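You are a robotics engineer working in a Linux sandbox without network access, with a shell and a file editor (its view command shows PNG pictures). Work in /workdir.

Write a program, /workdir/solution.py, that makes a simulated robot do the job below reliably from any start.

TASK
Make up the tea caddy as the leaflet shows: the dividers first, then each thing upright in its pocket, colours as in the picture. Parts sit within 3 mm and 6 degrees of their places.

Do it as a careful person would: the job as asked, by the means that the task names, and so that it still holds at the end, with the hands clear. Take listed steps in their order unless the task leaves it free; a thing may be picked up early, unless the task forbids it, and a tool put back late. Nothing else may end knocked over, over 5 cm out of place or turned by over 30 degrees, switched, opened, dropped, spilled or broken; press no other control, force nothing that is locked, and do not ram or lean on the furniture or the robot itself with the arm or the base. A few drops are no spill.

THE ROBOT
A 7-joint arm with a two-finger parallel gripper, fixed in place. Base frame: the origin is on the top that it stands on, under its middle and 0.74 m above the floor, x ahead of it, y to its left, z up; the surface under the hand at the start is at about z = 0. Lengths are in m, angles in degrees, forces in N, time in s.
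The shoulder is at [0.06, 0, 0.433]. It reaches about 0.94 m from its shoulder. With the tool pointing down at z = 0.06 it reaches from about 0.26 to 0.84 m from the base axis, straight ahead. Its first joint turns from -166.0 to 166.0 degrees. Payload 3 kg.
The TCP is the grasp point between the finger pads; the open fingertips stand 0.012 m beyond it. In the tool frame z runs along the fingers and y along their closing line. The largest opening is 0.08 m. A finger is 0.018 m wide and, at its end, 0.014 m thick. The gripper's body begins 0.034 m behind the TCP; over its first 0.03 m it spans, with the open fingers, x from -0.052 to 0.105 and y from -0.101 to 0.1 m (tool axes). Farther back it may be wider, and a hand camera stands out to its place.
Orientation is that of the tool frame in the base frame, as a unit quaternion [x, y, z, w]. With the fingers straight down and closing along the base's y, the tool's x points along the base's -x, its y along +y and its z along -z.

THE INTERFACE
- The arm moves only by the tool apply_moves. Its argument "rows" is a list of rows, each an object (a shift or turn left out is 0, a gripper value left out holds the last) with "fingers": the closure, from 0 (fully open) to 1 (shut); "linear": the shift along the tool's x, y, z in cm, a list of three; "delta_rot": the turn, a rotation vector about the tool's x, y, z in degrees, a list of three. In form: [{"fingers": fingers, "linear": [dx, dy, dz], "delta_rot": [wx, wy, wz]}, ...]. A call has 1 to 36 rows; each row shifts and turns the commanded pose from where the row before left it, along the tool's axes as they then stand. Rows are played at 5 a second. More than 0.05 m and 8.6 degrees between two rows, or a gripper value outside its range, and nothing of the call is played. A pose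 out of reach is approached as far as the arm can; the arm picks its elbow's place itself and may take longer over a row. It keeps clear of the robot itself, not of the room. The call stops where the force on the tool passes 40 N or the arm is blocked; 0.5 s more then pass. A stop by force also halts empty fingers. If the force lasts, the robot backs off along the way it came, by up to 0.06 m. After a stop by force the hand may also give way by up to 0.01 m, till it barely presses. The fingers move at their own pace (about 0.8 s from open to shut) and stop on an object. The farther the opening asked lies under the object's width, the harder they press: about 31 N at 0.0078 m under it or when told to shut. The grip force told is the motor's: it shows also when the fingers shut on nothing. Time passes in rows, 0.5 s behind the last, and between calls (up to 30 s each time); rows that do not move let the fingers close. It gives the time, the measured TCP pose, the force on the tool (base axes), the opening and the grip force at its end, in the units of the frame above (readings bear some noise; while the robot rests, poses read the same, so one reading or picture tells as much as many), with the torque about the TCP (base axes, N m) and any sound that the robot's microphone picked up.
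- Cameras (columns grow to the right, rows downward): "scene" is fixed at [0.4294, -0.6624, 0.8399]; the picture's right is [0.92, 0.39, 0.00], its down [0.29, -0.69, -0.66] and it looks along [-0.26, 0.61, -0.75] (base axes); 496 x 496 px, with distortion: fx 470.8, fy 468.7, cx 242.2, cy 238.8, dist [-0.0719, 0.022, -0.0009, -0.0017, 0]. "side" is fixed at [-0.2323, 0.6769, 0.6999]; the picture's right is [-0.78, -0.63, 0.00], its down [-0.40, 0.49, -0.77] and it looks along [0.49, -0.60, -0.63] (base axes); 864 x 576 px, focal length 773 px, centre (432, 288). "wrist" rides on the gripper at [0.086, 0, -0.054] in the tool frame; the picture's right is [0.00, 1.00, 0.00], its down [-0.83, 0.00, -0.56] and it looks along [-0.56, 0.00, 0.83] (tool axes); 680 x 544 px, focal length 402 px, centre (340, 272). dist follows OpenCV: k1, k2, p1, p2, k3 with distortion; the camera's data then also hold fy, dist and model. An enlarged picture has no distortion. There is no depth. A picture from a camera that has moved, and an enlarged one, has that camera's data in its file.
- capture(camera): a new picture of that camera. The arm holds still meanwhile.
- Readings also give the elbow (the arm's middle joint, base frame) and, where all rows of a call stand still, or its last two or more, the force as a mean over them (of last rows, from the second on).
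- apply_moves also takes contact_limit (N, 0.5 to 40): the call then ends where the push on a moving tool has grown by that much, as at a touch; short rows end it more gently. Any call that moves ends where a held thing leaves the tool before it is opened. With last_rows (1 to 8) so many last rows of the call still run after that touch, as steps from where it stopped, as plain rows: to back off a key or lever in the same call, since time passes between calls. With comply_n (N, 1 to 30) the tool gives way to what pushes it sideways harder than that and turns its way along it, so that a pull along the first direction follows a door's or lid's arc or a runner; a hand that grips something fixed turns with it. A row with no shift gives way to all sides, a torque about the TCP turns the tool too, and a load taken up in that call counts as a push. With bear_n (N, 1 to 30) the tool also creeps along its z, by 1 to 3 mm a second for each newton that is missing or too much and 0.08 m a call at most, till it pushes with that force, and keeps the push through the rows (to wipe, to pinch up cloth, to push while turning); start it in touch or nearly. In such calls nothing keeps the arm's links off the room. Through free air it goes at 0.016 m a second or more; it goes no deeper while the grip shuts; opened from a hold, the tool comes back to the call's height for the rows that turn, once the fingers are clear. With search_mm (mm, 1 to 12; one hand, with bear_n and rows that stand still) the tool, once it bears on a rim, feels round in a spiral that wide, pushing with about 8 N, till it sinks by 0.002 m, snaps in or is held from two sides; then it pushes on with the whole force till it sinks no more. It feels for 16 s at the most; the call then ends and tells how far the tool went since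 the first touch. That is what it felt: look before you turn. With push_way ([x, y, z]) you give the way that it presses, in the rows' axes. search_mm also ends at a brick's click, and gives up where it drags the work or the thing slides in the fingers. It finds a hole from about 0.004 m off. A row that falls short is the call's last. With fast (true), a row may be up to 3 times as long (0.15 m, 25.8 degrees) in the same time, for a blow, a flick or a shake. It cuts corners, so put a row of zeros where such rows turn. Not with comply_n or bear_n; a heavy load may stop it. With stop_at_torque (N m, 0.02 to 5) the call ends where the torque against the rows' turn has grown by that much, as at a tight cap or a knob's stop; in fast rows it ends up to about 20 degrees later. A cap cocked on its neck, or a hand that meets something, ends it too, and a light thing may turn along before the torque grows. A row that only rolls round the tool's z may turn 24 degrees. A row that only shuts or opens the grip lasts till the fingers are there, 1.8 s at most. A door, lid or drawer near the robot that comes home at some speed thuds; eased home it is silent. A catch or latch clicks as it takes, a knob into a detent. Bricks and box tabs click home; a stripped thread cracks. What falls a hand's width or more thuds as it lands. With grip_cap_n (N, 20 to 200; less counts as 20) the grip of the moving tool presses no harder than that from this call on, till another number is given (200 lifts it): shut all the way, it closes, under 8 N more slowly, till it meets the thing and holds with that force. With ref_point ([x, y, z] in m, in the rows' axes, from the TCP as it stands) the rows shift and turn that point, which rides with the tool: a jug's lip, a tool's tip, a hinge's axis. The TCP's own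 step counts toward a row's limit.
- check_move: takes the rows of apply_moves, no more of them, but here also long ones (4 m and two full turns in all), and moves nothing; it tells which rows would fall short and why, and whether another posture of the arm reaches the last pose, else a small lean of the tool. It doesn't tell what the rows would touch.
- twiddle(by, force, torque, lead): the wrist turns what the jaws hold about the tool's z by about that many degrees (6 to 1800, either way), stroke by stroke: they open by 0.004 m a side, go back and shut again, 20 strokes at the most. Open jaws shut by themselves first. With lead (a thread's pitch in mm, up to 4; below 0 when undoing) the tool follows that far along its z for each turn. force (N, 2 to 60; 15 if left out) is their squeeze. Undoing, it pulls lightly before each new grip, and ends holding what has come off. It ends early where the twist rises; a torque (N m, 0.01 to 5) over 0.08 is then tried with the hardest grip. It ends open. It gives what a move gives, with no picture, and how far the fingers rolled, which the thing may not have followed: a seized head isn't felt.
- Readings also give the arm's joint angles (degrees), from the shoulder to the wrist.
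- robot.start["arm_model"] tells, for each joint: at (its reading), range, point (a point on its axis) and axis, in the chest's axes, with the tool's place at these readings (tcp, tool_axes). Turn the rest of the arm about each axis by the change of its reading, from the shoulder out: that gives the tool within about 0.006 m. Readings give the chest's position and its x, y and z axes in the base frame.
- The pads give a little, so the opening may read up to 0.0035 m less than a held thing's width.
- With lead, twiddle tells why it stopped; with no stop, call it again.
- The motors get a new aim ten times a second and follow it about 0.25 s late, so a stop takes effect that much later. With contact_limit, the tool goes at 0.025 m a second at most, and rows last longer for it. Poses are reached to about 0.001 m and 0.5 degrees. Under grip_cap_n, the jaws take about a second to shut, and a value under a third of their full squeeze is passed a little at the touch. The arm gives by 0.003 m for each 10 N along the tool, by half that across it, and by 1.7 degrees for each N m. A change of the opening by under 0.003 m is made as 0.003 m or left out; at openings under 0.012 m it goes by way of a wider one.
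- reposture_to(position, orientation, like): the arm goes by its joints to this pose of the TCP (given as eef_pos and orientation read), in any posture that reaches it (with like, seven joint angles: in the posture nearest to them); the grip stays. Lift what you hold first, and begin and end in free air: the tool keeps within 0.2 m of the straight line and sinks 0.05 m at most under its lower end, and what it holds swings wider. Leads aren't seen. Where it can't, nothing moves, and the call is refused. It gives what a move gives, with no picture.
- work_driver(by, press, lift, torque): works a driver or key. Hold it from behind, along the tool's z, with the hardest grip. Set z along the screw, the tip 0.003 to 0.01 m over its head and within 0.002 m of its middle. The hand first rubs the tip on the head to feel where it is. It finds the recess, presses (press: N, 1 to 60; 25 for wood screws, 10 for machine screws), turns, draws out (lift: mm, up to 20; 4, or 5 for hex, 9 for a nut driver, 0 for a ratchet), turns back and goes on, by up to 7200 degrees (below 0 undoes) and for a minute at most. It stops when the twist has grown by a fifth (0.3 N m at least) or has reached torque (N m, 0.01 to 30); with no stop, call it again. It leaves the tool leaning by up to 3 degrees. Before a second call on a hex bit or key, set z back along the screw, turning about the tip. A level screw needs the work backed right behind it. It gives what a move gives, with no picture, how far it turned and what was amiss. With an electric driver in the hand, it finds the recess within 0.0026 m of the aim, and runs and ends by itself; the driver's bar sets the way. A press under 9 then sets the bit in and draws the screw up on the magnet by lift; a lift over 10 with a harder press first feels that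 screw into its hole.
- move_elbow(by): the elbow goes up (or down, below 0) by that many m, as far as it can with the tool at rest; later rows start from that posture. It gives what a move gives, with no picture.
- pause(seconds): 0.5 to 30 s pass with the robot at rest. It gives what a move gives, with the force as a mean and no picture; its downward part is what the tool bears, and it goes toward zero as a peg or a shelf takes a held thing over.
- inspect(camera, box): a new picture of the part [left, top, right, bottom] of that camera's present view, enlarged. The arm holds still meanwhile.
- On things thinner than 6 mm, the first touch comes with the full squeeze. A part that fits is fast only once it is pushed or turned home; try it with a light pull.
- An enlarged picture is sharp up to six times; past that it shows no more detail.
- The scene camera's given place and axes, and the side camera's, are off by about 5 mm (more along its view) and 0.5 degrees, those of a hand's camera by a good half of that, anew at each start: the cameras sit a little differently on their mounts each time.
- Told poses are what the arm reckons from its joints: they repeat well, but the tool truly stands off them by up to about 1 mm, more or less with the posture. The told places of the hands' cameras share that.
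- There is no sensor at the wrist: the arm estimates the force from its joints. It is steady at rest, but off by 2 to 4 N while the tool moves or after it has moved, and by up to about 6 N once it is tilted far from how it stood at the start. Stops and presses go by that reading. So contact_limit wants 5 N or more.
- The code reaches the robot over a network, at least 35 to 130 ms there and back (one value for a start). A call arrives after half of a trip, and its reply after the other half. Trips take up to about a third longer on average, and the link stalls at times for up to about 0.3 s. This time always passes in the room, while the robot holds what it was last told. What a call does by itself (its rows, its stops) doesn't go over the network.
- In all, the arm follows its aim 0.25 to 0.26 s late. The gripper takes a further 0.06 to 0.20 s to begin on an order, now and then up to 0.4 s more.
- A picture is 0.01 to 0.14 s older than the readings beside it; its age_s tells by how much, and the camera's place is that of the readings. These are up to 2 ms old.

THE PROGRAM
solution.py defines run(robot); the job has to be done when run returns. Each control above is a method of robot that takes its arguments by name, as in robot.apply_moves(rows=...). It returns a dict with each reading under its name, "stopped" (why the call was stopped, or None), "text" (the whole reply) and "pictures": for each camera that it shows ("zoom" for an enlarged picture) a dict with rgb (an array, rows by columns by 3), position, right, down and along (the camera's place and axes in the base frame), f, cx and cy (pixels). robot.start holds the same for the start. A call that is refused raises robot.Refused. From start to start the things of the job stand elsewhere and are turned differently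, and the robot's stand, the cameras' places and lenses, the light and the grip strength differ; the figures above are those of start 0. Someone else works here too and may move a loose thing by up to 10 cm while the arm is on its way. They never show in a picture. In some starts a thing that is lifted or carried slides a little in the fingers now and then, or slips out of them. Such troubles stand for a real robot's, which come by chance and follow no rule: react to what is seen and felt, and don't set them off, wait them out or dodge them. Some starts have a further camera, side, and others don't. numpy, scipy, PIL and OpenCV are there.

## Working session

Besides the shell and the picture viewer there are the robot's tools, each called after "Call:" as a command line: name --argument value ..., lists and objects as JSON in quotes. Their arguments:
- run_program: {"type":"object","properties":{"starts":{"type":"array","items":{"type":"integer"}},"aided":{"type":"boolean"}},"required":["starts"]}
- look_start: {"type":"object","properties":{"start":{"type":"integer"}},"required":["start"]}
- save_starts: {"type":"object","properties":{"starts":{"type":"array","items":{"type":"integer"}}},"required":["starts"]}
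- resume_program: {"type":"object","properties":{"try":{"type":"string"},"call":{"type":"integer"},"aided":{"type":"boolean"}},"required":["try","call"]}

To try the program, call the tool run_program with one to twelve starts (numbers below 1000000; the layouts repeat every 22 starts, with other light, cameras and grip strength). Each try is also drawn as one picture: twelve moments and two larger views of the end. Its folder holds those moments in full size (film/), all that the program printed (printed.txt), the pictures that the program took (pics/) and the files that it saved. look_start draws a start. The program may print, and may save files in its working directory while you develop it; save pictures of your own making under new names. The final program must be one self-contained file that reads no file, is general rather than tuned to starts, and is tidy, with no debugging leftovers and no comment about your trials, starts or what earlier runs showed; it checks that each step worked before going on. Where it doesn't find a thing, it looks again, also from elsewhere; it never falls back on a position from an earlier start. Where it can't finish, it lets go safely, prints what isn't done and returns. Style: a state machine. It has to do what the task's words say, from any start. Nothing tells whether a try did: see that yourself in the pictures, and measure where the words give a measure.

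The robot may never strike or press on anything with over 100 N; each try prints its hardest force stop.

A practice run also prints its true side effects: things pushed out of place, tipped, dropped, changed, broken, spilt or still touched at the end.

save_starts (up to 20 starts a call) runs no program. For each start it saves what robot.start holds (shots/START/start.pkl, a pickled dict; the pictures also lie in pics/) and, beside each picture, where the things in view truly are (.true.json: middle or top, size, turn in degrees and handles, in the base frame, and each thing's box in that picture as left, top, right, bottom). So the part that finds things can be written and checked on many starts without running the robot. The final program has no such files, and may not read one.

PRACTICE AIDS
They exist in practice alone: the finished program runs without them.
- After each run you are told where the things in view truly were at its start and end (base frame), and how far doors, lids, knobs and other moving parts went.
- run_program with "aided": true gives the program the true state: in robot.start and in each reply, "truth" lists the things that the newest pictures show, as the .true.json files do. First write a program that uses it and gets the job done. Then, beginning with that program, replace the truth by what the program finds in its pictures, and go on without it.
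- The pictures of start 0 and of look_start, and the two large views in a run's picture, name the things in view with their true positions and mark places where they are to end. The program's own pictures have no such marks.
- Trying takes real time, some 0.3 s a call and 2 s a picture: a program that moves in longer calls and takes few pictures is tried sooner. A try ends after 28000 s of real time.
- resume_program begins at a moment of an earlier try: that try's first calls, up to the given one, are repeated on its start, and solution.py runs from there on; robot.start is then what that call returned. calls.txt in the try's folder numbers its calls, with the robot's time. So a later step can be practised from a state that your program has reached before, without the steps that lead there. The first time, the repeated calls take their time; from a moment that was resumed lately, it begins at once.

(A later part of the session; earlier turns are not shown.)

```bash
cd /workdir && cat src/00_head.py src/10_kin.py src/20_shapes.py
```

```text
"""Makes up the tea caddy as its leaflet shows.

Things are found and measured in the pictures of the hand camera, by fitting
the edges of their shapes.  A state machine takes each of them through
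locate, grasp, carry, insert and verify.  Lengths are in m, angles in degrees.
"""
from dataclasses import dataclass, field, replace
from enum import Enum, auto
from functools import cache, cached_property
from itertools import chain, compress, pairwise
from typing import NamedTuple

import cv2
import numpy as np
from scipy import linalg, ndimage
from scipy.spatial.transform import Rotation

MM = 0.001
X, Y, Z = np.eye(3)


# ---------------------------------------------------------------- geometry

def turn(axis, degrees):
    """Rotation matrices about the x (0), y (1) or z (2) axis."""
    angle = np.radians(np.asarray(degrees, float))
    i, j = (axis + 1) % 3, (axis + 2) % 3
    out = np.zeros(angle.shape + (3, 3))
    out[..., axis, axis] = 1
    out[..., i, i] = out[..., j, j] = np.cos(angle)
    out[..., j, i] = np.sin(angle)
    out[..., i, j] = -np.sin(angle)
    return out


def frame(position=(0, 0, 0), rotation=np.eye(3)):
    out = np.eye(4)
    out[:3, :3], out[:3, 3] = rotation, position
    return out


def flat(x, y, z, yaw=0.0):
    return frame((x, y, z), turn(2, yaw))


def twist(six):
    """The frame of a shift and a rotation vector (radians)."""
    return frame(six[:3], Rotation.from_rotvec(six[3:]).as_matrix())


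def inverse(pose):
    return frame(-pose[:3, :3].T @ pose[:3, 3], pose[:3, :3].T)


def moved(pose, points):
    return np.asarray(points) @ pose[:3, :3].T + pose[:3, 3]


def shifted(pose, offset):
    return frame(pose[:3, 3] + offset, pose[:3, :3])


def yaw_of(pose):
    return np.degrees(np.arctan2(pose[1, 0], pose[0, 0]))


def tilt_of(pose):
    return np.degrees(np.arccos(np.clip(pose[2, 2], -1, 1)))


def wrapped(degrees, period=360.0):
    return (degrees + period / 2) % period - period / 2


def distance(a, b):
    """Shift and turn between two poses."""
    cosine = (np.trace(a[:3, :3].T @ b[:3, :3]) - 1) / 2
    return np.linalg.norm(a[:3, 3] - b[:3, 3]), np.degrees(np.arccos(np.clip(cosine, -1, 1)))


def unit(vectors):
    return vectors / np.maximum(np.linalg.norm(vectors, axis=-1, keepdims=True), 1e-12)


def lattice(*axes):
    return np.stack(np.meshgrid(*axes, indexing="ij"), -1).reshape(-1, len(axes))


def pointing_down(position, yaw, lean=0.0):
    """A tool pose; at yaw 0 the camera is on the -x side, and a lean raises it."""
    return frame(position, turn(2, yaw) @ turn(1, 180 + lean))


@dataclass
class Solid:
    """A box, or a cylinder about its z axis, to keep clear of."""
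    pose: np.ndarray
    half: tuple
    round: bool = False

    def gap(self, points):
        local = (points - self.pose[:3, 3]) @ self.pose[:3, :3]
        if self.round:
            over = np.stack([np.hypot(local[..., 0], local[..., 1]) - self.half[0],
                             np.abs(local[..., 2]) - self.half[2]], -1)
        else:
            over = np.abs(local) - self.half
        return np.linalg.norm(np.maximum(over, 0), axis=-1) + np.minimum(over.max(-1), 0)


def placed(pose, solids):
    return [Solid(pose @ solid.pose, solid.half, solid.round) for solid in solids]


def least_gap(solids, points):
    gap = np.full(points.shape[:-1], 1.0)
    for solid in solids:
        gap = np.minimum(gap, solid.gap(points))
    return gap


def box_points(low, high, step):
    """Points all over the faces of a box."""
    axes = [np.linspace(a, b, max(2, int(np.ceil((b - a) / step)) + 1)) for a, b in zip(low, high)]
    points = lattice(*axes)
    return points[(np.isclose(points, low) | np.isclose(points, high)).any(1)]


# -------------------------------------------------------------- kinematics

SHOULDER = np.array([0.06, 0.0, 0.433])
UPPER_ARM = np.array([0.0825, 0.0, 0.316])
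FOREARM = np.array([-0.0825, 0.0, 0.384])
WRIST_TO_TCP = np.array([-0.088, 0.0, 0.207])
JOINT_RANGE = np.array([[-164, 164], [-99, 99], [-164, 164], [6, 174],
                        [-164, 164], [-33, 179], [-209, 119]], float)
CAMERA_AT = np.array([0.086, 0.0, -0.054])
CAMERA_LEAN = 34.0
FINGERTIP = 0.012
FINGER_WIDTH = 0.018
FINGER_THICKNESS = 0.014
WIDEST = 0.08

HAND_BOXES = [((-0.034, -0.101, -0.105), (0.034, 0.101, -0.034)),
              ((-0.052, -0.05, -0.105), (-0.034, 0.05, -0.034)),
              ((0.06, -0.026, -0.09), (0.108, 0.026, -0.034))]
HAND_BODY = np.vstack([box_points(low, high, 0.014) for low, high in HAND_BOXES])
HAND_OUTLINE = np.vstack([box_points(low, high, 0.04) for low, high in HAND_BOXES]
                         + [lattice([-0.009, 0.009], [-0.054, -0.025, 0, 0.025, 0.054], [FINGERTIP])])
STAND = Solid(flat(-0.02, 0.043, 0.075), (0.172, 0.175, 0.027))
TRUNK = [Solid(flat(0.02, 0.0, 0.17), (0.115, 0.095, 0.07)),
         Solid(flat(0.06, 0.0, 0.3), (0.075, 0.075, 0.2), round=True),
         Solid(flat(0.06, 0.0, 0.433), (0.125, 0.125, 0.065), round=True)]
MAST = Solid(flat(-0.14, 0.16, 0.8), (0.045, 0.045, 0.7), round=True)


class Postures:
    """Where the arm's parts are at each row of joint angles."""

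    def __init__(self, joints):
        q = self.joints = np.atleast_2d(np.asarray(joints, float))
        frames, rotation = [], np.eye(3)
        for index in range(7):
            rotation = rotation @ turn(1 if index % 2 else 2, q[:, index])
            frames.append(rotation)
        self.frames = frames
        self.elbow = SHOULDER + frames[2] @ UPPER_ARM
        self.wrist = self.elbow + frames[3] @ FOREARM
        self.tcp = self.wrist + frames[5] @ WRIST_TO_TCP
        self.rotation = frames[6]

    def pose(self, row=0):
        return frame(self.tcp[row], self.rotation[row])

    def on_tool(self, points):
        return self.tcp[:, None] + points @ self.rotation.transpose(0, 2, 1)

    def jacobian(self):
        axes = np.stack([f[:, :, 1 if i % 2 else 2] for i, f in enumerate(self.frames)], 1)
        shoulder = np.broadcast_to(SHOULDER, self.tcp.shape)
        pivots = np.stack([shoulder] * 3 + [self.elbow, self.wrist, self.wrist, self.tcp], 1)
        return np.concatenate([np.cross(axes, self.tcp[:, None] - pivots), axes], 2).transpose(0, 2, 1)

    def slack(self):
        """How many degrees each posture is from the end of a joint's range."""
        return np.minimum(self.joints - JOINT_RANGE[:, 0], JOINT_RANGE[:, 1] - self.joints).min(1)

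    def link_gap(self, solids):
        """The room that the links leave to the solids and to the robot itself."""
        forearm = self.elbow[:, None] + np.linspace(0, 1, 6)[:, None] * (self.wrist - self.elbow)[:, None]
        flange = self.on_tool(np.outer([-0.14, -0.19, -0.24], Z))
        links = np.concatenate([forearm, flange], 1)
        outer = least_gap(solids + [STAND, MAST], links).min(1) - 0.075
        inner = least_gap(TRUNK, links[:, 4:]).min(1) - 0.06
        return np.minimum(outer, inner)


def inverse_kinematics(pose, step=8.0):
    """Joint angles that reach a tool pose, for a grid of values of the last joint."""
    q7 = np.arange(JOINT_RANGE[6, 0], JOINT_RANGE[6, 1], step)
    link6 = pose[:3, :3] @ turn(2, -q7)
    reach = pose[:3, 3] - link6 @ WRIST_TO_TCP - SHOULDER
    upper, fore = np.linalg.norm(UPPER_ARM), np.linalg.norm(FOREARM)
    bend = np.arctan2(UPPER_ARM[0], UPPER_ARM[2]) - np.arctan2(FOREARM[0], FOREARM[2])
    found = []
    with np.errstate(invalid="ignore"):
        q4 = np.degrees(np.arccos(((reach ** 2).sum(1) - upper ** 2 - fore ** 2) / (2 * upper * fore)) + bend)
        in4 = turn(1, -q4) @ UPPER_ARM + FOREARM
        in6 = np.einsum("nij,ni->nj", link6, reach)
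        spread = np.arccos(in4[:, 2] / np.hypot(in6[:, 0], in6[:, 2]))
        for side in (1, -1):
            q6 = np.degrees(np.arctan2(-in6[:, 0], in6[:, 2]) + side * spread)
            in5 = np.einsum("nij,nj->ni", turn(1, q6), in6)
            q5 = np.degrees(np.arctan2(in4[:, 1], in4[:, 0]) - np.arctan2(in5[:, 1], in5[:, 0]))
            link3 = link6 @ turn(1, -q6) @ turn(2, -q5) @ turn(1, -q4)
            for way in (1, -1):
                q1 = np.degrees(np.arctan2(way * link3[:, 1, 2], way * link3[:, 0, 2]))
                q2 = np.degrees(way * np.arccos(link3[:, 2, 2]))
                q3 = np.degrees(np.arctan2(way * link3[:, 2, 1], -way * link3[:, 2, 0]))
                found.append(np.stack([q1, q2, q3, q4, wrapped(q5), wrapped(q6), q7], 1))
        joints = np.vstack(found)
        return joints[((joints > JOINT_RANGE[:, 0]) & (joints < JOINT_RANGE[:, 1])).all(1)]


def followed(joints, goal, steps=6):
    """Where these postures end if the tool goes straight to a pose by least joint motion."""
    joints = np.array(joints, float)
    for left in list(range(steps, 0, -1)) + [1]:
        now = Postures(joints)
        spin = Rotation.from_matrix(goal[:3, :3] @ now.rotation.transpose(0, 2, 1)).as_rotvec()
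        error = np.hstack([goal[:3, 3] - now.tcp, spin]) / left
        jacobian = now.jacobian()
        normal = jacobian @ jacobian.transpose(0, 2, 1) + 1e-5 * np.eye(6)
        joints += np.degrees(np.einsum("nij,ni->nj", jacobian, np.linalg.solve(normal, error[..., None])[..., 0]))
    return joints


def good_postures(poses, solids):
    """Postures for the first pose from which the others can be followed, each with its cost."""
    joints = inverse_kinematics(poses[0])
    cost, now = np.zeros(len(joints)), joints
    for index, pose in enumerate(poses):
        if not len(joints):
            break
        now = followed(now, pose) if index else now
        arm = Postures(now)
        slack, gap = arm.slack(), arm.link_gap(solids)
        weakest = np.linalg.svd(arm.jacobian(), compute_uv=False)[:, -1]
        cost = np.maximum(cost, 12 * np.maximum(22 - slack, 0) + 3000 * np.maximum(0.04 - gap, 0)
                          + 3000 * np.maximum(0.05 - weakest, 0) + 600 * np.maximum(0.58 - arm.elbow[:, 2], 0))
        keep = (slack > 3) & (gap > 0.005) & (np.abs(arm.tcp - pose[:3, 3]).max(1) < 2 * MM)
        joints, now, cost = joints[keep], now[keep], cost[keep]
    return joints, cost


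# ------------------------------------------------------------------ shapes

class Colour(NamedTuple):
    hue: float
    spread: float
    least_saturation: float
    most_saturation: float = 1.0

    def matches(self, hsv):
        return ((np.abs(wrapped(hsv[..., 0] - self.hue)) <= self.spread)
                & (hsv[..., 1] >= self.least_saturation) & (hsv[..., 1] <= self.most_saturation))


RED, YELLOW, GOLD = Colour(3, 14, 0.3), Colour(47, 13, 0.35), Colour(41, 13, 0.25)
GREEN, TEAL, BLUE, PURPLE = Colour(116, 25, 0.2), Colour(168, 22, 0.18), Colour(220, 13, 0.25), Colour(290, 35, 0.07)
BROWN, BAMBOO, WHITE, ANY = Colour(23, 15, 0.1), Colour(40, 10.5, 0.17), Colour(0, 180, 0, 0.35), Colour(0, 180, 0)

EDGE = np.dtype([("point", float, 3), ("tangent", float, 3), ("normals", float, (2, 3)), ("colour", float, 4),
                 ("length", float), ("bevel", float), ("trust", float), ("concave", bool), ("outline", bool)])
CREASE_TRUST = 0.35


def rectangle(length, width):
    return np.array([(-1, -1), (1, -1), (1, 1), (-1, 1)]) * (length / 2, width / 2)


class Shape:
    """The edges and the bulk of a thing, given in mm from the middle of its foot.

    It looks the same after a turn by its period; a round thing's period is 0.
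    Its gaps are spots on an off-centre slot or notch, which tell how it faces.
    It is tinted if the thing's colour shows up to its edges.
    """

    def __init__(self, size, period, bevel=0.0, face=None, tinted=True):
        self.size, self.period, self.bevel, self.tinted = np.array(size) * MM, period, bevel * MM, tinted
        self.corners = np.c_[rectangle(*size[:2]), np.zeros(4)] * MM
        upper = self.corners + (face or size[2]) * MM * Z
        self.sides = [upper[:2], upper[1:3]] if period else []
        self.edges = np.zeros(0, EDGE)
        self.barrels, self.solids = [], []
        self.gaps, self.gap_axis = [], X

    def add(self, points, tangents, first, second, length, trust=1.0, concave=False):
        """Points on an edge, with the outward normals of the two faces that meet there."""
        edges = np.zeros(len(points), EDGE)
        edges["point"], edges["tangent"], edges["length"] = points * MM, tangents, length * MM
        edges["normals"][:, 0], edges["normals"][:, 1] = first, second
        edges["bevel"], edges["trust"], edges["concave"] = 0 if concave else self.bevel, trust, concave
        self.edges = np.r_[self.edges, edges]
        return self

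    def line(self, start, end, first, second, step=4.0, concave=False):
        span = np.subtract(end, start)
        length = np.linalg.norm(span)
        count = max(3, round(length / step))
        shares = np.linspace(0, 1, count + 2)[1:-1]
        return self.add(start + np.outer(shares, span), span / length, first, second, length / count, 1.0, concave)

    def prism(self, corners, low, high, axes=np.eye(3), hollow=False):
        """A polygon, counterclockwise in the first two axes, drawn out along the third as a body or a cavity."""
        corners, way = np.asarray(corners, float), -1 if hollow else 1
        runs = unit(np.roll(corners, -1, 0) - corners)
        normals = way * runs[:, ::-1] * (1, -1) @ axes[:2]
        for index, corner in enumerate(corners @ axes[:2]):
            following = corners[(index + 1) % len(corners)] @ axes[:2]
            for level, side in ((high, 1), (low, -1)):
                self.line(corner + level * axes[2], following + level * axes[2], normals[index], side * axes[2])
            self.line(corner + low * axes[2], corner + high * axes[2], normals[index - 1], normals[index],
                      concave=normals[index - 1] @ (following - corner) > 0)
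        return self

    def ring(self, diameter, z, x=0.0, top=True, hollow=False, trust=1.0):
        count = round(np.pi * diameter / 3.5)
        turns = turn(2, np.arange(count) * 360 / count)
        return self.add(turns @ X * diameter / 2 + (x, 0, z), turns @ Y, turns @ (-X if hollow else X),
                        Z if top else -Z, np.pi * diameter / count, trust)

    def bulk(self, low, high):
        low, high = np.minimum(low, high) * MM, np.maximum(low, high) * MM
        self.solids.append(Solid(frame((low + high) / 2), (high - low) / 2))
        return self

    def box(self, length, width, foot, top):
        return self.prism(rectangle(length, width), foot, top).bulk((-length / 2, -width / 2, foot),
                                                                    (length / 2, width / 2, top))

    def barrel(self, diameter, foot, top, trust=1.0):
        self.barrels.append((diameter / 2 * MM, foot * MM, top * MM, trust))
        half = np.array([diameter, diameter, top - foot]) / 2 * MM
        self.solids.append(Solid(frame((0, 0, (foot + top) / 2 * MM)), half, round=True))
        return self

    def walls(self, outer, inner, floor, top):
        """The bulk of an open box."""
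        for side in (-0.5, 0.5):
            self.bulk((side * inner[0], -outer[1] / 2, 0), (side * outer[0], outer[1] / 2, top))
            self.bulk((-outer[0] / 2, side * inner[1], 0), (outer[0] / 2, side * outer[1], top))
        return self.bulk((-outer[0] / 2, -outer[1] / 2, 0), (outer[0] / 2, outer[1] / 2, floor))

    @cached_property
    def skin(self):
        """Points just under the top faces, where the thing's colour shows best."""
        points = []
        for solid in self.solids[:4]:
            spots = lattice([-0.6, 0, 0.6], [-0.55, 0.55], [0.9]) if solid.round else lattice(
                [-0.9, -0.3, 0.3, 0.9], [-0.4, 0.4], [0.9])
            points.append(moved(solid.pose, spots[:, [1, 0, 2] if solid.half[1] > solid.half[0] else [0, 1, 2]]
                                * solid.half))
        points = np.vstack(points)
        return points if len(points) <= 16 else points[::2]

    def edges_from(self, eye):
        """The edges that face an eye, each where its bevel shows, and the outlines of the barrels."""
        sight = unit(eye - self.edges["point"])
        turned = np.einsum("nkj,nj->nk", self.edges["normals"], sight)
        edges, outward = self.edges.copy(), self.edges["normals"].sum(1)
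        edges["outline"] = (turned.min(1) < 0) & ~edges["concave"]
        grazed = unit(np.cross(edges["tangent"], sight))
        grazed *= np.sign((grazed * outward).sum(1, keepdims=True))
        edges["point"] += edges["bevel"][:, None] * (np.where(edges["outline"][:, None], grazed, unit(outward)) - outward)
        edges["trust"] = np.minimum(edges["trust"] * np.where(edges["outline"], 1, CREASE_TRUST), 1)
        found = [edges[np.where(edges["outline"], turned.max(1) > 0, turned.min(1) > 0.04)]]
        away = np.hypot(*eye[:2])
        for radius, foot, top, trust in self.barrels:
            heights = np.arange(foot + 3 * MM, top - 2 * MM, 4 * MM)
            for side in (-1, 1) if away > 1.3 * radius else ():
                outward = turn(2, np.degrees(np.arctan2(eye[1], eye[0]) + side * np.arccos(radius / away))) @ X
                found.append(np.array([(radius * outward + height * Z, Z, (outward, outward), ANY,
                                        4 * MM, 0, trust, False, True) for height in heights], EDGE))
        return np.concatenate(found)


@dataclass
class Model:
    """A coloured shape, with the models that ride on it and their poses in its frame.

    Its edges are too dark to use up to the height to which it is sunk.
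    """
    shape: Shape
    colour: Colour
    riders: list = ()
    sunk: float = -np.inf

    @property
    def solids(self):
        return self.shape.solids + [solid for rider, seat in self.riders for solid in placed(seat, rider.solids)]

    def edges_from(self, eye):
        own = self.shape.edges_from(eye)
        own["colour"] = self.colour if self.shape.tinted else ANY
        found = [own[own["point"][:, 2] > self.sunk]]
        for rider, seat in self.riders:
            edges = rider.edges_from(moved(inverse(seat), eye))
            edges["point"] = moved(seat, edges["point"])
            edges["tangent"], edges["normals"] = edges["tangent"] @ seat[:3, :3].T, edges["normals"] @ seat[:3, :3].T
            found.append(edges)
        return np.concatenate(found)


SLOT_X, SLOT_Y, SLOT_WIDTH, SLOT_DEPTH = 58.0, 7.5, 6.0, 4.0
FLOOR, RIM = 10.0, 32.0
HOLE_PITCH, HOLE_FLOOR = 35.5, 18.0
LID_PLUG = 7.0


def slotted(start, end, middles, depth):
    """The corners along one side of a polygon, with slots that go so deep to its right."""
    start, along = np.array(start, float), unit(np.subtract(end, start))
    corners = [start]
    for middle in middles:
        for run, out in ((-0.5, 0), (-0.5, 1), (0.5, 1), (0.5, 0)):
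            corners.append((start + end) / 2 + (middle + run * SLOT_WIDTH) * along + out * depth * along[::-1] * (1, -1))
    return corners


def caddy_shape():
    """Its x runs to the right and its y to the back, seen from the brass plate."""
    shape = Shape((268, 137, RIM), 360, bevel=0.3).prism(rectangle(268, 137), FLOOR - 1, RIM)
    inner, slots = rectangle(250, 119), ((-SLOT_X, SLOT_X), (SLOT_Y,), (-SLOT_X, SLOT_X), (-SLOT_Y,))
    shape.prism([corner for side in range(4) for corner in
                 slotted(inner[side], inner[(side + 1) % 4], slots[side], SLOT_DEPTH)], FLOOR, RIM, hollow=True)
    shape.walls((268, 137), (250, 119), FLOOR, RIM)
    for side in (-1, 1):
        across = SLOT_Y + np.array([-1, 0, 1])
        shape.gaps += [lattice([side * 125.2], across, [17, 21, 25, 29]) * MM,
                       lattice(side * np.array([126.3, 127, 127.7]), across, [RIM]) * MM]
    shape.gap_axis = Y
    return shape


def divider_shape(length, notches_under=(), notches_over=()):
    shape, end = Shape((length, 5, 22), 360 if notches_under else 180, bevel=0.5), length / 2
    corners = (slotted((-end, 0), (end, 0), notches_under, -11) + [(end, 0)]
               + slotted((end, 22), (-end, 22), notches_over, -11) + [(-end, 22)])
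    shape.prism(corners, -2.5, 2.5, np.array([X, Z, Y]))
    shape.edges["trust"][shape.edges["tangent"] @ Y > 0.9] /= CREASE_TRUST
    stops = [-end] + [x + side * SLOT_WIDTH / 2 for x in notches_under + notches_over for side in (-1, 1)] + [end]
    for index, (a, b) in enumerate(pairwise(stops)):
        shape.bulk((a, -2.5, 11 if index % 2 and notches_under else 0), (b, 2.5, 11 if index % 2 and notches_over else 22))
    shape.gaps = [lattice(x + np.array([-1, 0, 1]), [y], [2.5, 4.5, 6.5, 8.5]) * MM
                  for x in notches_under for y in (-2.5, 2.5)]
    return shape


def block_shape():
    shape = Shape((109.6, 48, 34), 180, bevel=0.2).box(109.6, 48, 0, 34)
    for x in (-HOLE_PITCH, 0, HOLE_PITCH):
        shape.ring(32.2, 34, x, hollow=True)
    return shape


def leaflet_shape():
    """A board that leans back by 30 degrees from its foot, on a stand."""
    corners = np.array([(-210, 0, 4), (210, 0, 4), (210, 150, 264), (-210, 150, 264)])
    shape, front = Shape((420, 195, 265), 360), turn(0, 60) @ Z
    for start, end in zip(corners, np.roll(corners, -1, 0)):
        outward = np.cross(unit(end - start), front)
        shape.line(start, end, unit(outward + 9 * front), unit(outward - 9 * front), 12)
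    shape.sides = [corners[:2] * MM, corners[2:] * MM]
    shape.solids.append(Solid(frame((0, 0.101, 0.119), turn(0, 60)), (0.21, 0.15, 0.03)))
    return shape


CADDY = caddy_shape()
LONG_DIVIDER = divider_shape(257, notches_over=(-SLOT_X, SLOT_X))
SHORT_DIVIDER = divider_shape(126, notches_under=(SLOT_Y,))
DIVIDERS = LONG_DIVIDER, SHORT_DIVIDER
BLOCK = block_shape()
POD = (Shape((34, 34, 32), 0, tinted=False).ring(33.7, 32)
       .barrel(30.8, 0, 30.5, trust=0.5).barrel(33.7, 30.5, 32))
CARTON = Shape((31, 48, 64), 180, bevel=0.4).box(31, 48, 0, 64)
POT = (Shape((108, 58, 40), 180, bevel=0.5).prism(rectangle(108, 57.8), 0, 40)
       .prism(rectangle(100, 50), 26, 40, hollow=True).walls((108, 58), (100, 50), 26, 40))
LID = (Shape((108, 58, 28), 180, bevel=0.5, face=11).box(108, 58, LID_PLUG, 11)
       .ring(15.8, 28, trust=0.5).barrel(17.8, 11, 27, trust=0.5))
CUP = (Shape((57, 57, 62), 0, bevel=0.5).ring(57, 62).ring(50.8, 62, hollow=True).ring(55, 0, top=False)
       .barrel(56.5, 0, 61.5))
LEAFLET = leaflet_shape()
TUB = Shape((260, 132, 63), 180, tinted=False).prism(rectangle(260, 132), 61, 62).bulk((-130, -66, 0), (130, 66, 62))
```

```bash
cd /workdir && cat src/30_vision.py src/40_detect.py
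```

```text
# ------------------------------------------------------------ edge fitting

MOUNT = frame(CAMERA_AT, turn(1, -34.2) @ turn(2, 90))
PADS = frame(FINGERTIP / 2 * Z)
CHROMA_GAIN = 2.0
FAINT_EDGE = 0.08
SURPRISE = 0.005
FEWEST_POINTS = 8


def finger_solids(gap, margin=0.0):
    """The fingers in the tool frame: each has a straight tip and a slanting shank."""
    solids = []
    for side in (-1, 1):
        solids.append(Solid(frame((0, side * (gap + FINGER_THICKNESS) / 2, 0.003)),
                            np.array([0.009, 0.007, 0.009]) + margin))
        solids.append(Solid(frame((0, side * (gap / 2 + 0.0135), -0.021), turn(0, side * 23)),
                            np.array([0.0105, 0.0075, 0.019]) + margin))
    return solids


def vivid(rgb):
    return CHROMA_GAIN * rgb - (CHROMA_GAIN - 1) * rgb.mean(-1, keepdims=True)


def hidden(eye, points, solids):
    """Which points have one of the solids between them and the eye."""
    blocked = np.zeros(len(points), bool)
    if not len(points):
        return blocked
    axis = unit(points.mean(0) - eye)
    cone = np.arccos(np.clip((unit(points - eye) @ axis).min(), -1, 1))
    middles = np.array([solid.pose[:3, 3] for solid in solids]) - eye
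    sizes = np.linalg.norm([solid.half for solid in solids], axis=1) / np.linalg.norm(middles, axis=1)
    near = np.arccos(np.clip(unit(middles) @ axis, -1, 1)) < cone + np.where(sizes < 1, np.arcsin(sizes.clip(0, 1)), 4)
    for solid in compress(solids, near):
        back = inverse(solid.pose)
        start = moved(back, eye)
        ray = moved(back, points) - start
        ray[np.abs(ray) < 1e-9] = 1e-9
        half = np.maximum(np.asarray(solid.half) - 0.8 * MM, 0.2 * MM)
        low, high = (-half - start) / ray, (half - start) / ray
        enter, leave = np.minimum(low, high).max(1), np.maximum(low, high).min(1)
        if solid.round:
            square = (ray[:, :2] ** 2).sum(1)
            middle = -(ray[:, :2] @ start[:2]) / square
            reach = np.sqrt(np.maximum(middle ** 2 - (start[:2] @ start[:2] - half[0] ** 2) / square, 0))
            enter, leave = np.maximum(enter, middle - reach), np.minimum(leave, middle + reach)
        blocked |= (enter < leave) & (enter < 1) & (leave > 0)
    return blocked


class View:
    """A picture of the hand camera, with the tool pose that it was taken from."""

    def __init__(self, picture, tool, gap, mount):
        self.image = np.ascontiguousarray(picture["rgb"]).astype(np.float32)
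        self.focal = picture["f"]
        self.centre = np.array([picture["cx"], picture["cy"]]) - 0.5
        self.size = np.array(self.image.shape[1::-1])
        self.tool, self.gap, self.mount = tool, gap, mount
        self.load = []

    @property
    def camera(self):
        return self.tool @ self.mount

    @cached_property
    def features(self):
        return Features(self)

    def project(self, points):
        """Pixels and depths."""
        local = moved(inverse(self.camera), points)
        depth = np.maximum(local[..., 2], 1e-3)
        return self.focal * local[..., :2] / depth[..., None] + self.centre, depth

    def sample(self, pixels):
        return cv2.remap(self.image, pixels.astype(np.float32), None, cv2.INTER_LINEAR, None, cv2.BORDER_REPLICATE)

    def sees(self, points, solids=(), margin=1.5 * MM):
        pixels, depth = self.project(points)
        seen = ((pixels > 3) & (pixels < self.size - 4)).all(1) & (depth > 0.02)
        fingers = placed(self.tool, finger_solids(self.gap, margin))
        seen[seen] = ~hidden(self.camera[:3, 3], points[seen], fingers + self.load + list(solids))
        return seen


class Trace:
    """The picture across each edge point of a model that a view should show, and where it has edges.

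    An edge is worth more if it is clear and has the thing's colour on its inner side only.
    """

    STEP = 0.5

    def __init__(self, view, model, pose, others, reach):
        camera = view.camera
        edges = model.edges_from(moved(inverse(pose), camera[:3, 3]))
        points = moved(pose, edges["point"])
        plane = np.cross(unit(points - camera[:3, 3]), edges["tangent"] @ pose[:3, :3].T)
        seen = view.sees(points, placed(pose, model.solids) + list(others)) & (np.linalg.norm(plane, axis=1) > 0.3)
        self.edges, self.points, self.count = edges[seen], points[seen], seen.sum()
        if self.count < FEWEST_POINTS:
            return
        outward = self.edges["normals"].sum(1) @ pose[:3, :3].T
        plane = plane[seen] * np.where((plane[seen] * outward).sum(1, keepdims=True) < 0, -1, 1)
        self.pixels, depth = view.project(self.points)
        across = plane @ camera[:3, :2]
        self.scale = view.focal / depth
        self.slope = plane / np.linalg.norm(across, axis=1, keepdims=True) * self.scale[:, None]
        self.weights = self.edges["length"] * self.edges["trust"]
        self.error = np.hypot(0.7, (0.25 * MM + np.where(self.edges["outline"], 0, 0.5 * self.edges["bevel"])) * self.scale)
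        self.read(view, Colour(*self.edges["colour"].T[..., None]), unit(across), reach)

    def read(self, view, colour, across, reach):
        """Finds the maxima of the contrast along the lines across the edge points, going outward."""
        millimetre = np.median(self.scale) * MM / self.STEP
        strip = 3 + int(0.8 * millimetre)
        span = int(np.clip(reach / MM * millimetre, 6, 240))
        offsets = np.arange(-span - strip - 2, span + strip + 3) * self.STEP
        line = self.pixels[:, None] + offsets[:, None] * across[:, None]
        along = (across[:, ::-1] * (1, -1) * (0.35 * self.edges["length"] * self.scale)[:, None])[:, None]
        profile = sum(view.sample(line + share * along) for share in np.linspace(-1, 1, 7)) / 7
        profile = ndimage.gaussian_filter1d(profile, 1.0, axis=1)
        step = np.linalg.norm(np.gradient(vivid(profile), axis=1), axis=2) * 2
        alike = ndimage.uniform_filter1d(colour.matches(cv2.cvtColor(profile, cv2.COLOR_RGB2HSV)) * 1.0, strip, axis=1)
        inner, outer = (np.roll(alike, side * (2 + strip // 2), axis=1) for side in (1, -1))
        outline = self.edges["outline"][:, None]
        fitting = 0.2 + 0.8 * np.where(outline, inner, np.maximum(inner, outer))
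        merit = step * fitting * (1 - 0.6 * outer * outline)
        rank = merit / np.maximum(ndimage.maximum_filter1d(merit, 11 + 2 * int(millimetre), axis=1), 1e-6)
        light = ndimage.uniform_filter1d(profile.mean(2), 9, axis=1)
        contrast = np.maximum(step - np.quantile(step, 0.3), 0) / (light + 14)
        left, right = np.roll(step, 1, axis=1), np.roll(step, -1, axis=1)
        top = (step >= left) & (step > right)
        fraction = np.where(top, 0.5 * (left - right) / np.minimum(left - 2 * step + right, -1e-6), 0)
        inside = np.abs(offsets) <= span * self.STEP
        self.places = (offsets + self.STEP * fraction)[:, inside]
        self.worth = (top * fitting * rank ** 1.5 * contrast ** 2 / (contrast ** 2 + FAINT_EDGE ** 2))[:, inside]

    def lever(self, pivot):
        """How the edge points move across their edges when they are shifted, or turned about a pivot."""
        return np.hstack([self.slope, np.cross(self.points - pivot, self.slope)])

    def match(self, shifts, width):
        """For each edge point shifted so, the place of the picture's edge that suits it best and how well it does."""
        merit = self.worth * np.exp(-0.5 * ((self.places - shifts[:, None]) / (width * self.error)[:, None]) ** 2)
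        best = np.arange(self.count), merit.argmax(1)
        return self.places[best], merit[best]

    def shares(self, lever):
        """Weights for the edge points under which the few that alone fix a way of moving count too."""
        lever = lever / self.error[:, None]
        normal = (lever.T * self.weights) @ lever
        leverage = self.weights * (lever * np.linalg.solve(normal + 0.01 * np.eye(6), lever.T).T).sum(1)
        return (self.weights / self.weights.sum() + leverage / leverage.sum()) / 2


def nudged(pose, six):
    """A pose shifted, and turned about its own origin, in the base axes."""
    return frame(pose[:3, 3] + six[:3], Rotation.from_rotvec(six[3:]).as_matrix() @ pose[:3, :3])


def nudge_between(start, end):
    return np.r_[end[:3, 3] - start[:3, 3], Rotation.from_matrix(end[:3, :3] @ start[:3, :3].T).as_rotvec()]


def between(start, end, share):
    return nudged(start, nudge_between(start, end) * share)


def doubt(shift, rise, tilt, spin):
    """The covariance of a nudge, from its spreads in mm and degrees."""
    return np.diag(np.r_[np.array([shift, shift, rise]) * MM, np.radians([tilt, tilt, spin])] ** 2)


@dataclass
class Sighting:
    """A pose fitted to one picture, with the normal equations of a further nudge."""
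    view: View
    pose: np.ndarray
    normal: np.ndarray
    moment: np.ndarray
    support: float
    length: float


def likely_nudges(trace, lever, root, shares):
    """Searches the three most doubtful ways that a shape may have moved for the best matches."""
    _, sizes, ways = np.linalg.svd(lever @ root * np.sqrt(shares)[:, None], full_matrices=False)
    steps = np.maximum(3.5 * sizes[:3], 1)
    steps = np.ceil(steps * min(1, np.cbrt(3e5 / trace.count / steps.prod()))).astype(int)
    axes = [np.linspace(-2.8, 2.8, 2 * count + 1) for count in steps]
    grid = lattice(*axes)
    nudges = grid @ ways[:3] @ root.T
    blur = max(0.8, 1.3 * (sizes[:3] / steps).max(), np.median(trace.error) / 2) / trace.STEP
    evidence = np.minimum(ndimage.gaussian_filter1d(trace.worth, blur, axis=1) * blur * 2.5, 1).astype(np.float32)
    middle = evidence.shape[1] // 2
    index = np.clip((nudges @ lever.T / trace.STEP + middle + 0.5).astype(int), 0, 2 * middle)
    score = evidence[np.arange(trace.count), index] @ shares - SURPRISE * (grid ** 2).sum(1)
    peaks = score == ndimage.maximum_filter(score.reshape([len(axis) for axis in axes]), 3).ravel()
    peaks &= score > score.max() - 0.15
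    return nudges[peaks][np.argsort(-score[peaks])[:6]]


def fit(view, model, guess, prior, others=()):
    """Fits a model to a picture, near a guess whose covariance is the prior."""
    root, stiffness, spread = np.linalg.cholesky(prior), np.linalg.inv(prior), np.sqrt(np.diag(prior))
    nothing = Sighting(view, guess, np.zeros((6, 6)), np.zeros(6), 0.0, 0.0)

    def settled(pose, widths):
        trace = Trace(view, model, pose, others, 2.5 * MM)
        if trace.count < FEWEST_POINTS:
            return nothing
        lever, back, change = trace.lever(pose[:3, 3]), nudge_between(pose, guess), np.zeros(6)
        for width in widths:
            places, found = trace.match(lever @ change, width)
            weighted = lever.T * found * trace.weights / (4 * MM) / trace.error ** 2
            normal, moment = weighted @ lever, weighted @ places
            change = np.linalg.solve(normal + stiffness, moment + stiffness @ back)
        found = trace.match(lever @ change, 1)[1]
        overall = found @ trace.shares(lever @ root)
        fixing = trace.weights[:, None] * (unit(trace.slope) @ pose[:3, :2]) ** 2
        support = (overall + ((found @ fixing + 4 * MM * overall) / (fixing.sum(0) + 4 * MM)).min()) / 2
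        return Sighting(view, nudged(pose, change), normal, moment - normal @ change, support, trace.weights.sum())

    def merit(sighting):
        change = nudge_between(guess, sighting.pose)
        return sighting.support - SURPRISE * change @ stiffness @ change

    reach = 3 * (spread[:3].max() + spread[3:].max() * model.shape.size.max() / 2) + MM
    wide = Trace(view, model, guess, others, reach)
    if wide.count < FEWEST_POINTS:
        return nothing
    lever = wide.lever(guess[:3, 3])
    starts = likely_nudges(wide, lever, root, wide.shares(lever @ root))
    best = max((settled(nudged(guess, start), (2.6, 2, 1.5, 1.2, 1)) for start in starts), key=merit)
    return settled(best.pose, (1.3, 1, 1))


def carried_along(origin, pose):
    """How a pose is nudged when it rides on a frame that is nudged about an origin."""
    out = np.eye(6)
    out[:3, 3:] = np.cross(np.eye(3), pose[:3, 3] - origin).T
    return out


def doubt_in_hand(tool, pose, spreads):
    """The covariance of a nudge of a held thing, from spreads in mm and degrees about the pads' axes."""
    change = carried_along((tool @ PADS)[:3, 3], pose) @ np.kron(np.diag([MM, np.radians(1)]), tool[:3, :3]) * spreads
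    return change @ change.T


def adjust(mount, sightings, poses, priors):
    """The camera's mount and the things' poses that agree best with the sightings of each thing."""
    views = list({id(s.view): s.view for group in sightings for s in group}.values())
    blocks = [doubt(3, 5, 0.35, 0.35)] + list(priors) + [doubt(0.4, 0.4, 0.05, 0.05)] * len(views)
    stiffness = linalg.block_diag(*map(np.linalg.inv, blocks))
    change, terms = np.zeros(len(stiffness)), []
    for index, (group, pose) in enumerate(zip(sightings, poses)):
        for seen in group:
            camera, link = seen.view.camera, np.zeros((6, len(change)))
            link[:, :6] = -carried_along(camera[:3, 3], pose) @ np.kron(np.eye(2), camera[:3, :3])
            link[:, 6 + 6 * index:][:, :6] = np.eye(6)
            link[:, 6 + 6 * (len(poses) + views.index(seen.view)):][:, :6] = -carried_along(camera[:3, 3], pose)
            terms.append((seen, link, nudge_between(pose, seen.pose)))
    for tolerance in (1e6, 1000, 300, 100, 50, 50):
        normal, moment = stiffness.copy(), np.zeros(len(change))
        for seen, link, offset in terms:
            miss = link @ change - offset
            trust = 1 / (1 + miss @ seen.normal @ miss / tolerance)
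            normal += trust * link.T @ seen.normal @ link
            moment += trust * link.T @ (seen.normal @ offset + seen.moment)
        change = np.linalg.solve(normal, moment)
    nudges = change.reshape(-1, 6)
    return mount @ twist(nudges[0]), [nudged(pose, six) for pose, six in zip(poses, nudges[1:])]


# --------------------------------------------------------------- detection

TRAY = 4 * MM


class Features:
    """What a search needs of a view: colours, straight lines and the directions of edges."""

    def __init__(self, view):
        self.view, self.masks = view, {}
        self.hsv = cv2.cvtColor(cv2.GaussianBlur(view.image, (0, 0), 0.8), cv2.COLOR_RGB2HSV)
        self.free = np.ones(self.hsv.shape[:2], np.uint8)
        for solid in placed(view.tool, finger_solids(view.gap, 2 * MM)):
            corners = view.project(moved(solid.pose, lattice(*[(-h, h) for h in solid.half])))[0]
            cv2.fillConvexPoly(self.free, cv2.convexHull(corners.astype(np.int32)), 0)
        self.free[[0, -1]] = self.free[:, [0, -1]] = 0

    @cached_property
    def grain(self):
        """Per pixel, a number whose angle is twice the gradient's and whose size nears 1 on a clear edge."""
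        smooth = cv2.GaussianBlur(vivid(self.view.image), (0, 0), 0.8)
        slope = (cv2.Sobel(smooth, -1, 1, 0) + 1j * cv2.Sobel(smooth, -1, 0, 1)) / 8
        doubled = (slope ** 2).sum(2)
        doubled /= np.abs(doubled) + (0.08 * (cv2.blur(smooth.mean(2), (5, 5)) + 18)) ** 2
        return ndimage.gaussian_filter(doubled, 0.7) * self.free

    @cached_property
    def segments(self):
        shades = (16 * np.sqrt(vivid(self.view.image).clip(0, 250))).astype(np.uint8)
        found = [cv2.createLineSegmentDetector().detect(shades[..., channel].copy())[0] for channel in (0, 2)]
        return np.vstack([np.empty((0, 2, 2))] + [ends.reshape(-1, 2, 2) for ends in found if ends is not None])

    def mask(self, colour):
        if colour not in self.masks:
            self.masks[colour] = colour.matches(self.hsv) * self.free
        return self.masks[colour]

    def ground(self, pixels, height):
        """Where the rays of these pixels meet a level plane."""
        camera = self.view.camera
        rays = (pixels - self.view.centre) / self.view.focal @ camera[:3, :2].T + camera[:3, 2]
        return camera[:2, 3] + rays[..., :2] * (camera[2, 3] - height) / np.maximum(-rays[..., 2:], 0.05)

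    def guesses(self, shape, colour, foot):
        """Rows of x, y and yaw that put a side of the shape on a line, or its round top on its colour."""
        if not shape.sides:
            rows, columns = np.nonzero(self.mask(colour)[::2, ::2])
            return np.c_[self.ground(2.0 * np.c_[columns, rows], foot + shape.size[2]), np.zeros(len(rows))]
        out = []
        for side in shape.sides:
            span, ends = side[1] - side[0], self.ground(self.segments, foot + side[0, 2])
            ends = np.vstack([ends, ends[:, ::-1]])
            run, length = ends[:, 1] - ends[:, 0], np.linalg.norm(span)
            spare = length - np.linalg.norm(run, axis=1)
            slides = np.arange(-length / 2, length / 2, max(2.5 * MM, length / 80))
            fitting = (spare > -0.15 * length) & (spare < 0.75 * length) & (length > 0.01)
            which, slide = np.nonzero((np.abs(slides) < np.abs(spare)[:, None] / 2 + 4 * MM) & fitting[:, None])
            yaws = np.degrees(np.arctan2(run[which, 1], run[which, 0]) - np.arctan2(span[1], span[0]))
            middles = ends[which].mean(1) + unit(run[which]) * slides[slide, None]
            out.append(np.c_[middles - (turn(2, yaws) @ side.mean(0))[:, :2], yaws])
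        return np.vstack(out)

    def pixels(self, guesses, points):
        """Where a shape's points show for each guess, as complex numbers."""
        yaws, (x, y, z) = np.radians(guesses[:, 2]), points.T
        terms = np.c_[guesses[:, :2], np.cos(yaws), np.sin(yaws), np.ones(len(yaws))].astype(np.float32)
        back, none = inverse(self.view.camera)[:3], np.zeros(len(points))
        one = none + 1
        world = np.array([[one, none, none, none], [none, one, none, none], [x, y, none, none],
                          [-y, x, none, none], [none, none, z, one]])
        across, down, depth = terms @ np.einsum("ij,tjp->itp", back, world).astype(np.float32)
        return (across + 1j * down) * (self.view.focal / np.maximum(depth, 1e-3)) + complex(*self.view.centre)

    def index(self, pixels):
        width, height = self.view.size
        return (pixels.imag + 0.5).clip(0, height - 1).astype(int), (pixels.real + 0.5).clip(0, width - 1).astype(int)

    def coloured(self, guesses, points, colour):
        """For each guess, the share of these points that have the colour."""
        index = self.index(self.pixels(guesses, points))
        return self.mask(colour)[index].sum(1) / np.maximum(self.free[index].sum(1), 0.5 * len(points))

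    def candidates(self, shape, colour, foot, allowed, count=3):
        """The poses, among the allowed, at which the picture looks most like the shape."""
        guesses = self.guesses(shape, colour, foot)
        points, tangents = shape.edges["point"] + foot * Z, shape.edges["tangent"]
        score = self.coloured(guesses, shape.skin + foot * Z, colour)
        upper = shape.edges["normals"][..., 2].max(1) > 0.3
        for axis, least in enumerate((0.55, 0.12)):
            guesses, score = guesses[score > least], score[score > least]
            group = np.flatnonzero(upper & (np.abs(tangents[:, axis]) > 0.45))
            group = group[::max(1, len(group) // 14)]
            pixels = self.pixels(guesses, points[group])
            along = np.conj(self.pixels(guesses, points[group] + 2 * MM * tangents[group]) - pixels)
            index = self.index(pixels)
            match = -(self.grain[index] * along ** 2).real / (np.abs(along) ** 2 + 1e-6)
            score *= 0.1 + np.maximum(match.sum(1), 0) / np.maximum(self.free[index].sum(1), 0.6 * len(group))
        order = np.argsort(-score)[:5000]
        guesses, out = guesses[order[(score[order] > 0.05) & allowed(guesses[order, :2])]], []
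        while len(guesses) and len(out) < count:
            out.append(flat(*guesses[0, :2], foot, guesses[0, 2]))
            guesses = guesses[np.linalg.norm(guesses[:, :2] - guesses[0, :2], axis=1) > 0.012]
        return out


def credit(sighting, shape, colour):
    """How much a sighting speaks for the thing being there; below 0 it speaks against it."""
    features, skin = sighting.view.features, moved(sighting.pose, shape.skin)
    index = features.index(features.pixels(np.zeros((1, 3)), skin))
    shown = features.free[index]
    share = features.mask(colour)[index].sum() / max(shown.sum(), 1)
    weight = min(1, 5 * sighting.length / (shape.edges["length"] @ shape.edges["trust"]), 2 * shown.mean())
    return (sighting.support * min(1, share / 0.85) - 0.35) * weight


def facing(sighting, shape, others):
    """Above 0 if the shape's gaps show where the sighting has them, below 0 if they show on the other side."""
    view, axis, total = sighting.view, shape.gap_axis, 0.0
    for gap in shape.gaps:
        strip = gap + np.array([-1, 0, 1])[:, None, None] * SLOT_WIDTH * MM * axis
        spots = moved(sighting.pose, np.vstack([strip, strip * (1 - 2 * axis)]))
        if view.sees(spots.reshape(-1, 3), placed(sighting.pose, shape.solids) + others).all():
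            colours = vivid(view.sample(view.project(spots)[0])).mean(1).reshape(2, 3, 3)
            here, opposite = np.linalg.norm(np.diff(colours, axis=1), axis=2).min(1)
            total += (here - opposite) / (colours.mean() + 18)
    return total


def detect(views, witnesses, model, others, allowed, drift):
    """The places where the views may show a thing, the best first, each as its credit and its sightings.

    The witnesses are further views that only confirm.  The drift is how many mm they all may disagree by.
    """
    found, shape, colour = [], model.shape, model.colour
    for view in views:
        for pose in view.features.candidates(shape, colour, TRAY / 2, allowed):
            if any(distance(pose, group[0].pose)[0] < (drift + 3) * MM for _, group in found):
                continue
            first = fit(view, model, pose, doubt(2, 2, 0.2, 2), others)
            if credit(first, shape, colour) > 0 and allowed(first.pose[None, :2, 3])[0]:
                group = [first] + [fit(other, model, first.pose, doubt(drift, 2, 0.2, 1), others)
                                   for other in views + witnesses if other is not view]
                credits = np.array([credit(sighting, shape, colour) for sighting in group])
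                found.append((credits.sum(), list(compress(group, credits > 0))))
    return sorted(found, key=lambda entry: -entry[0])
```

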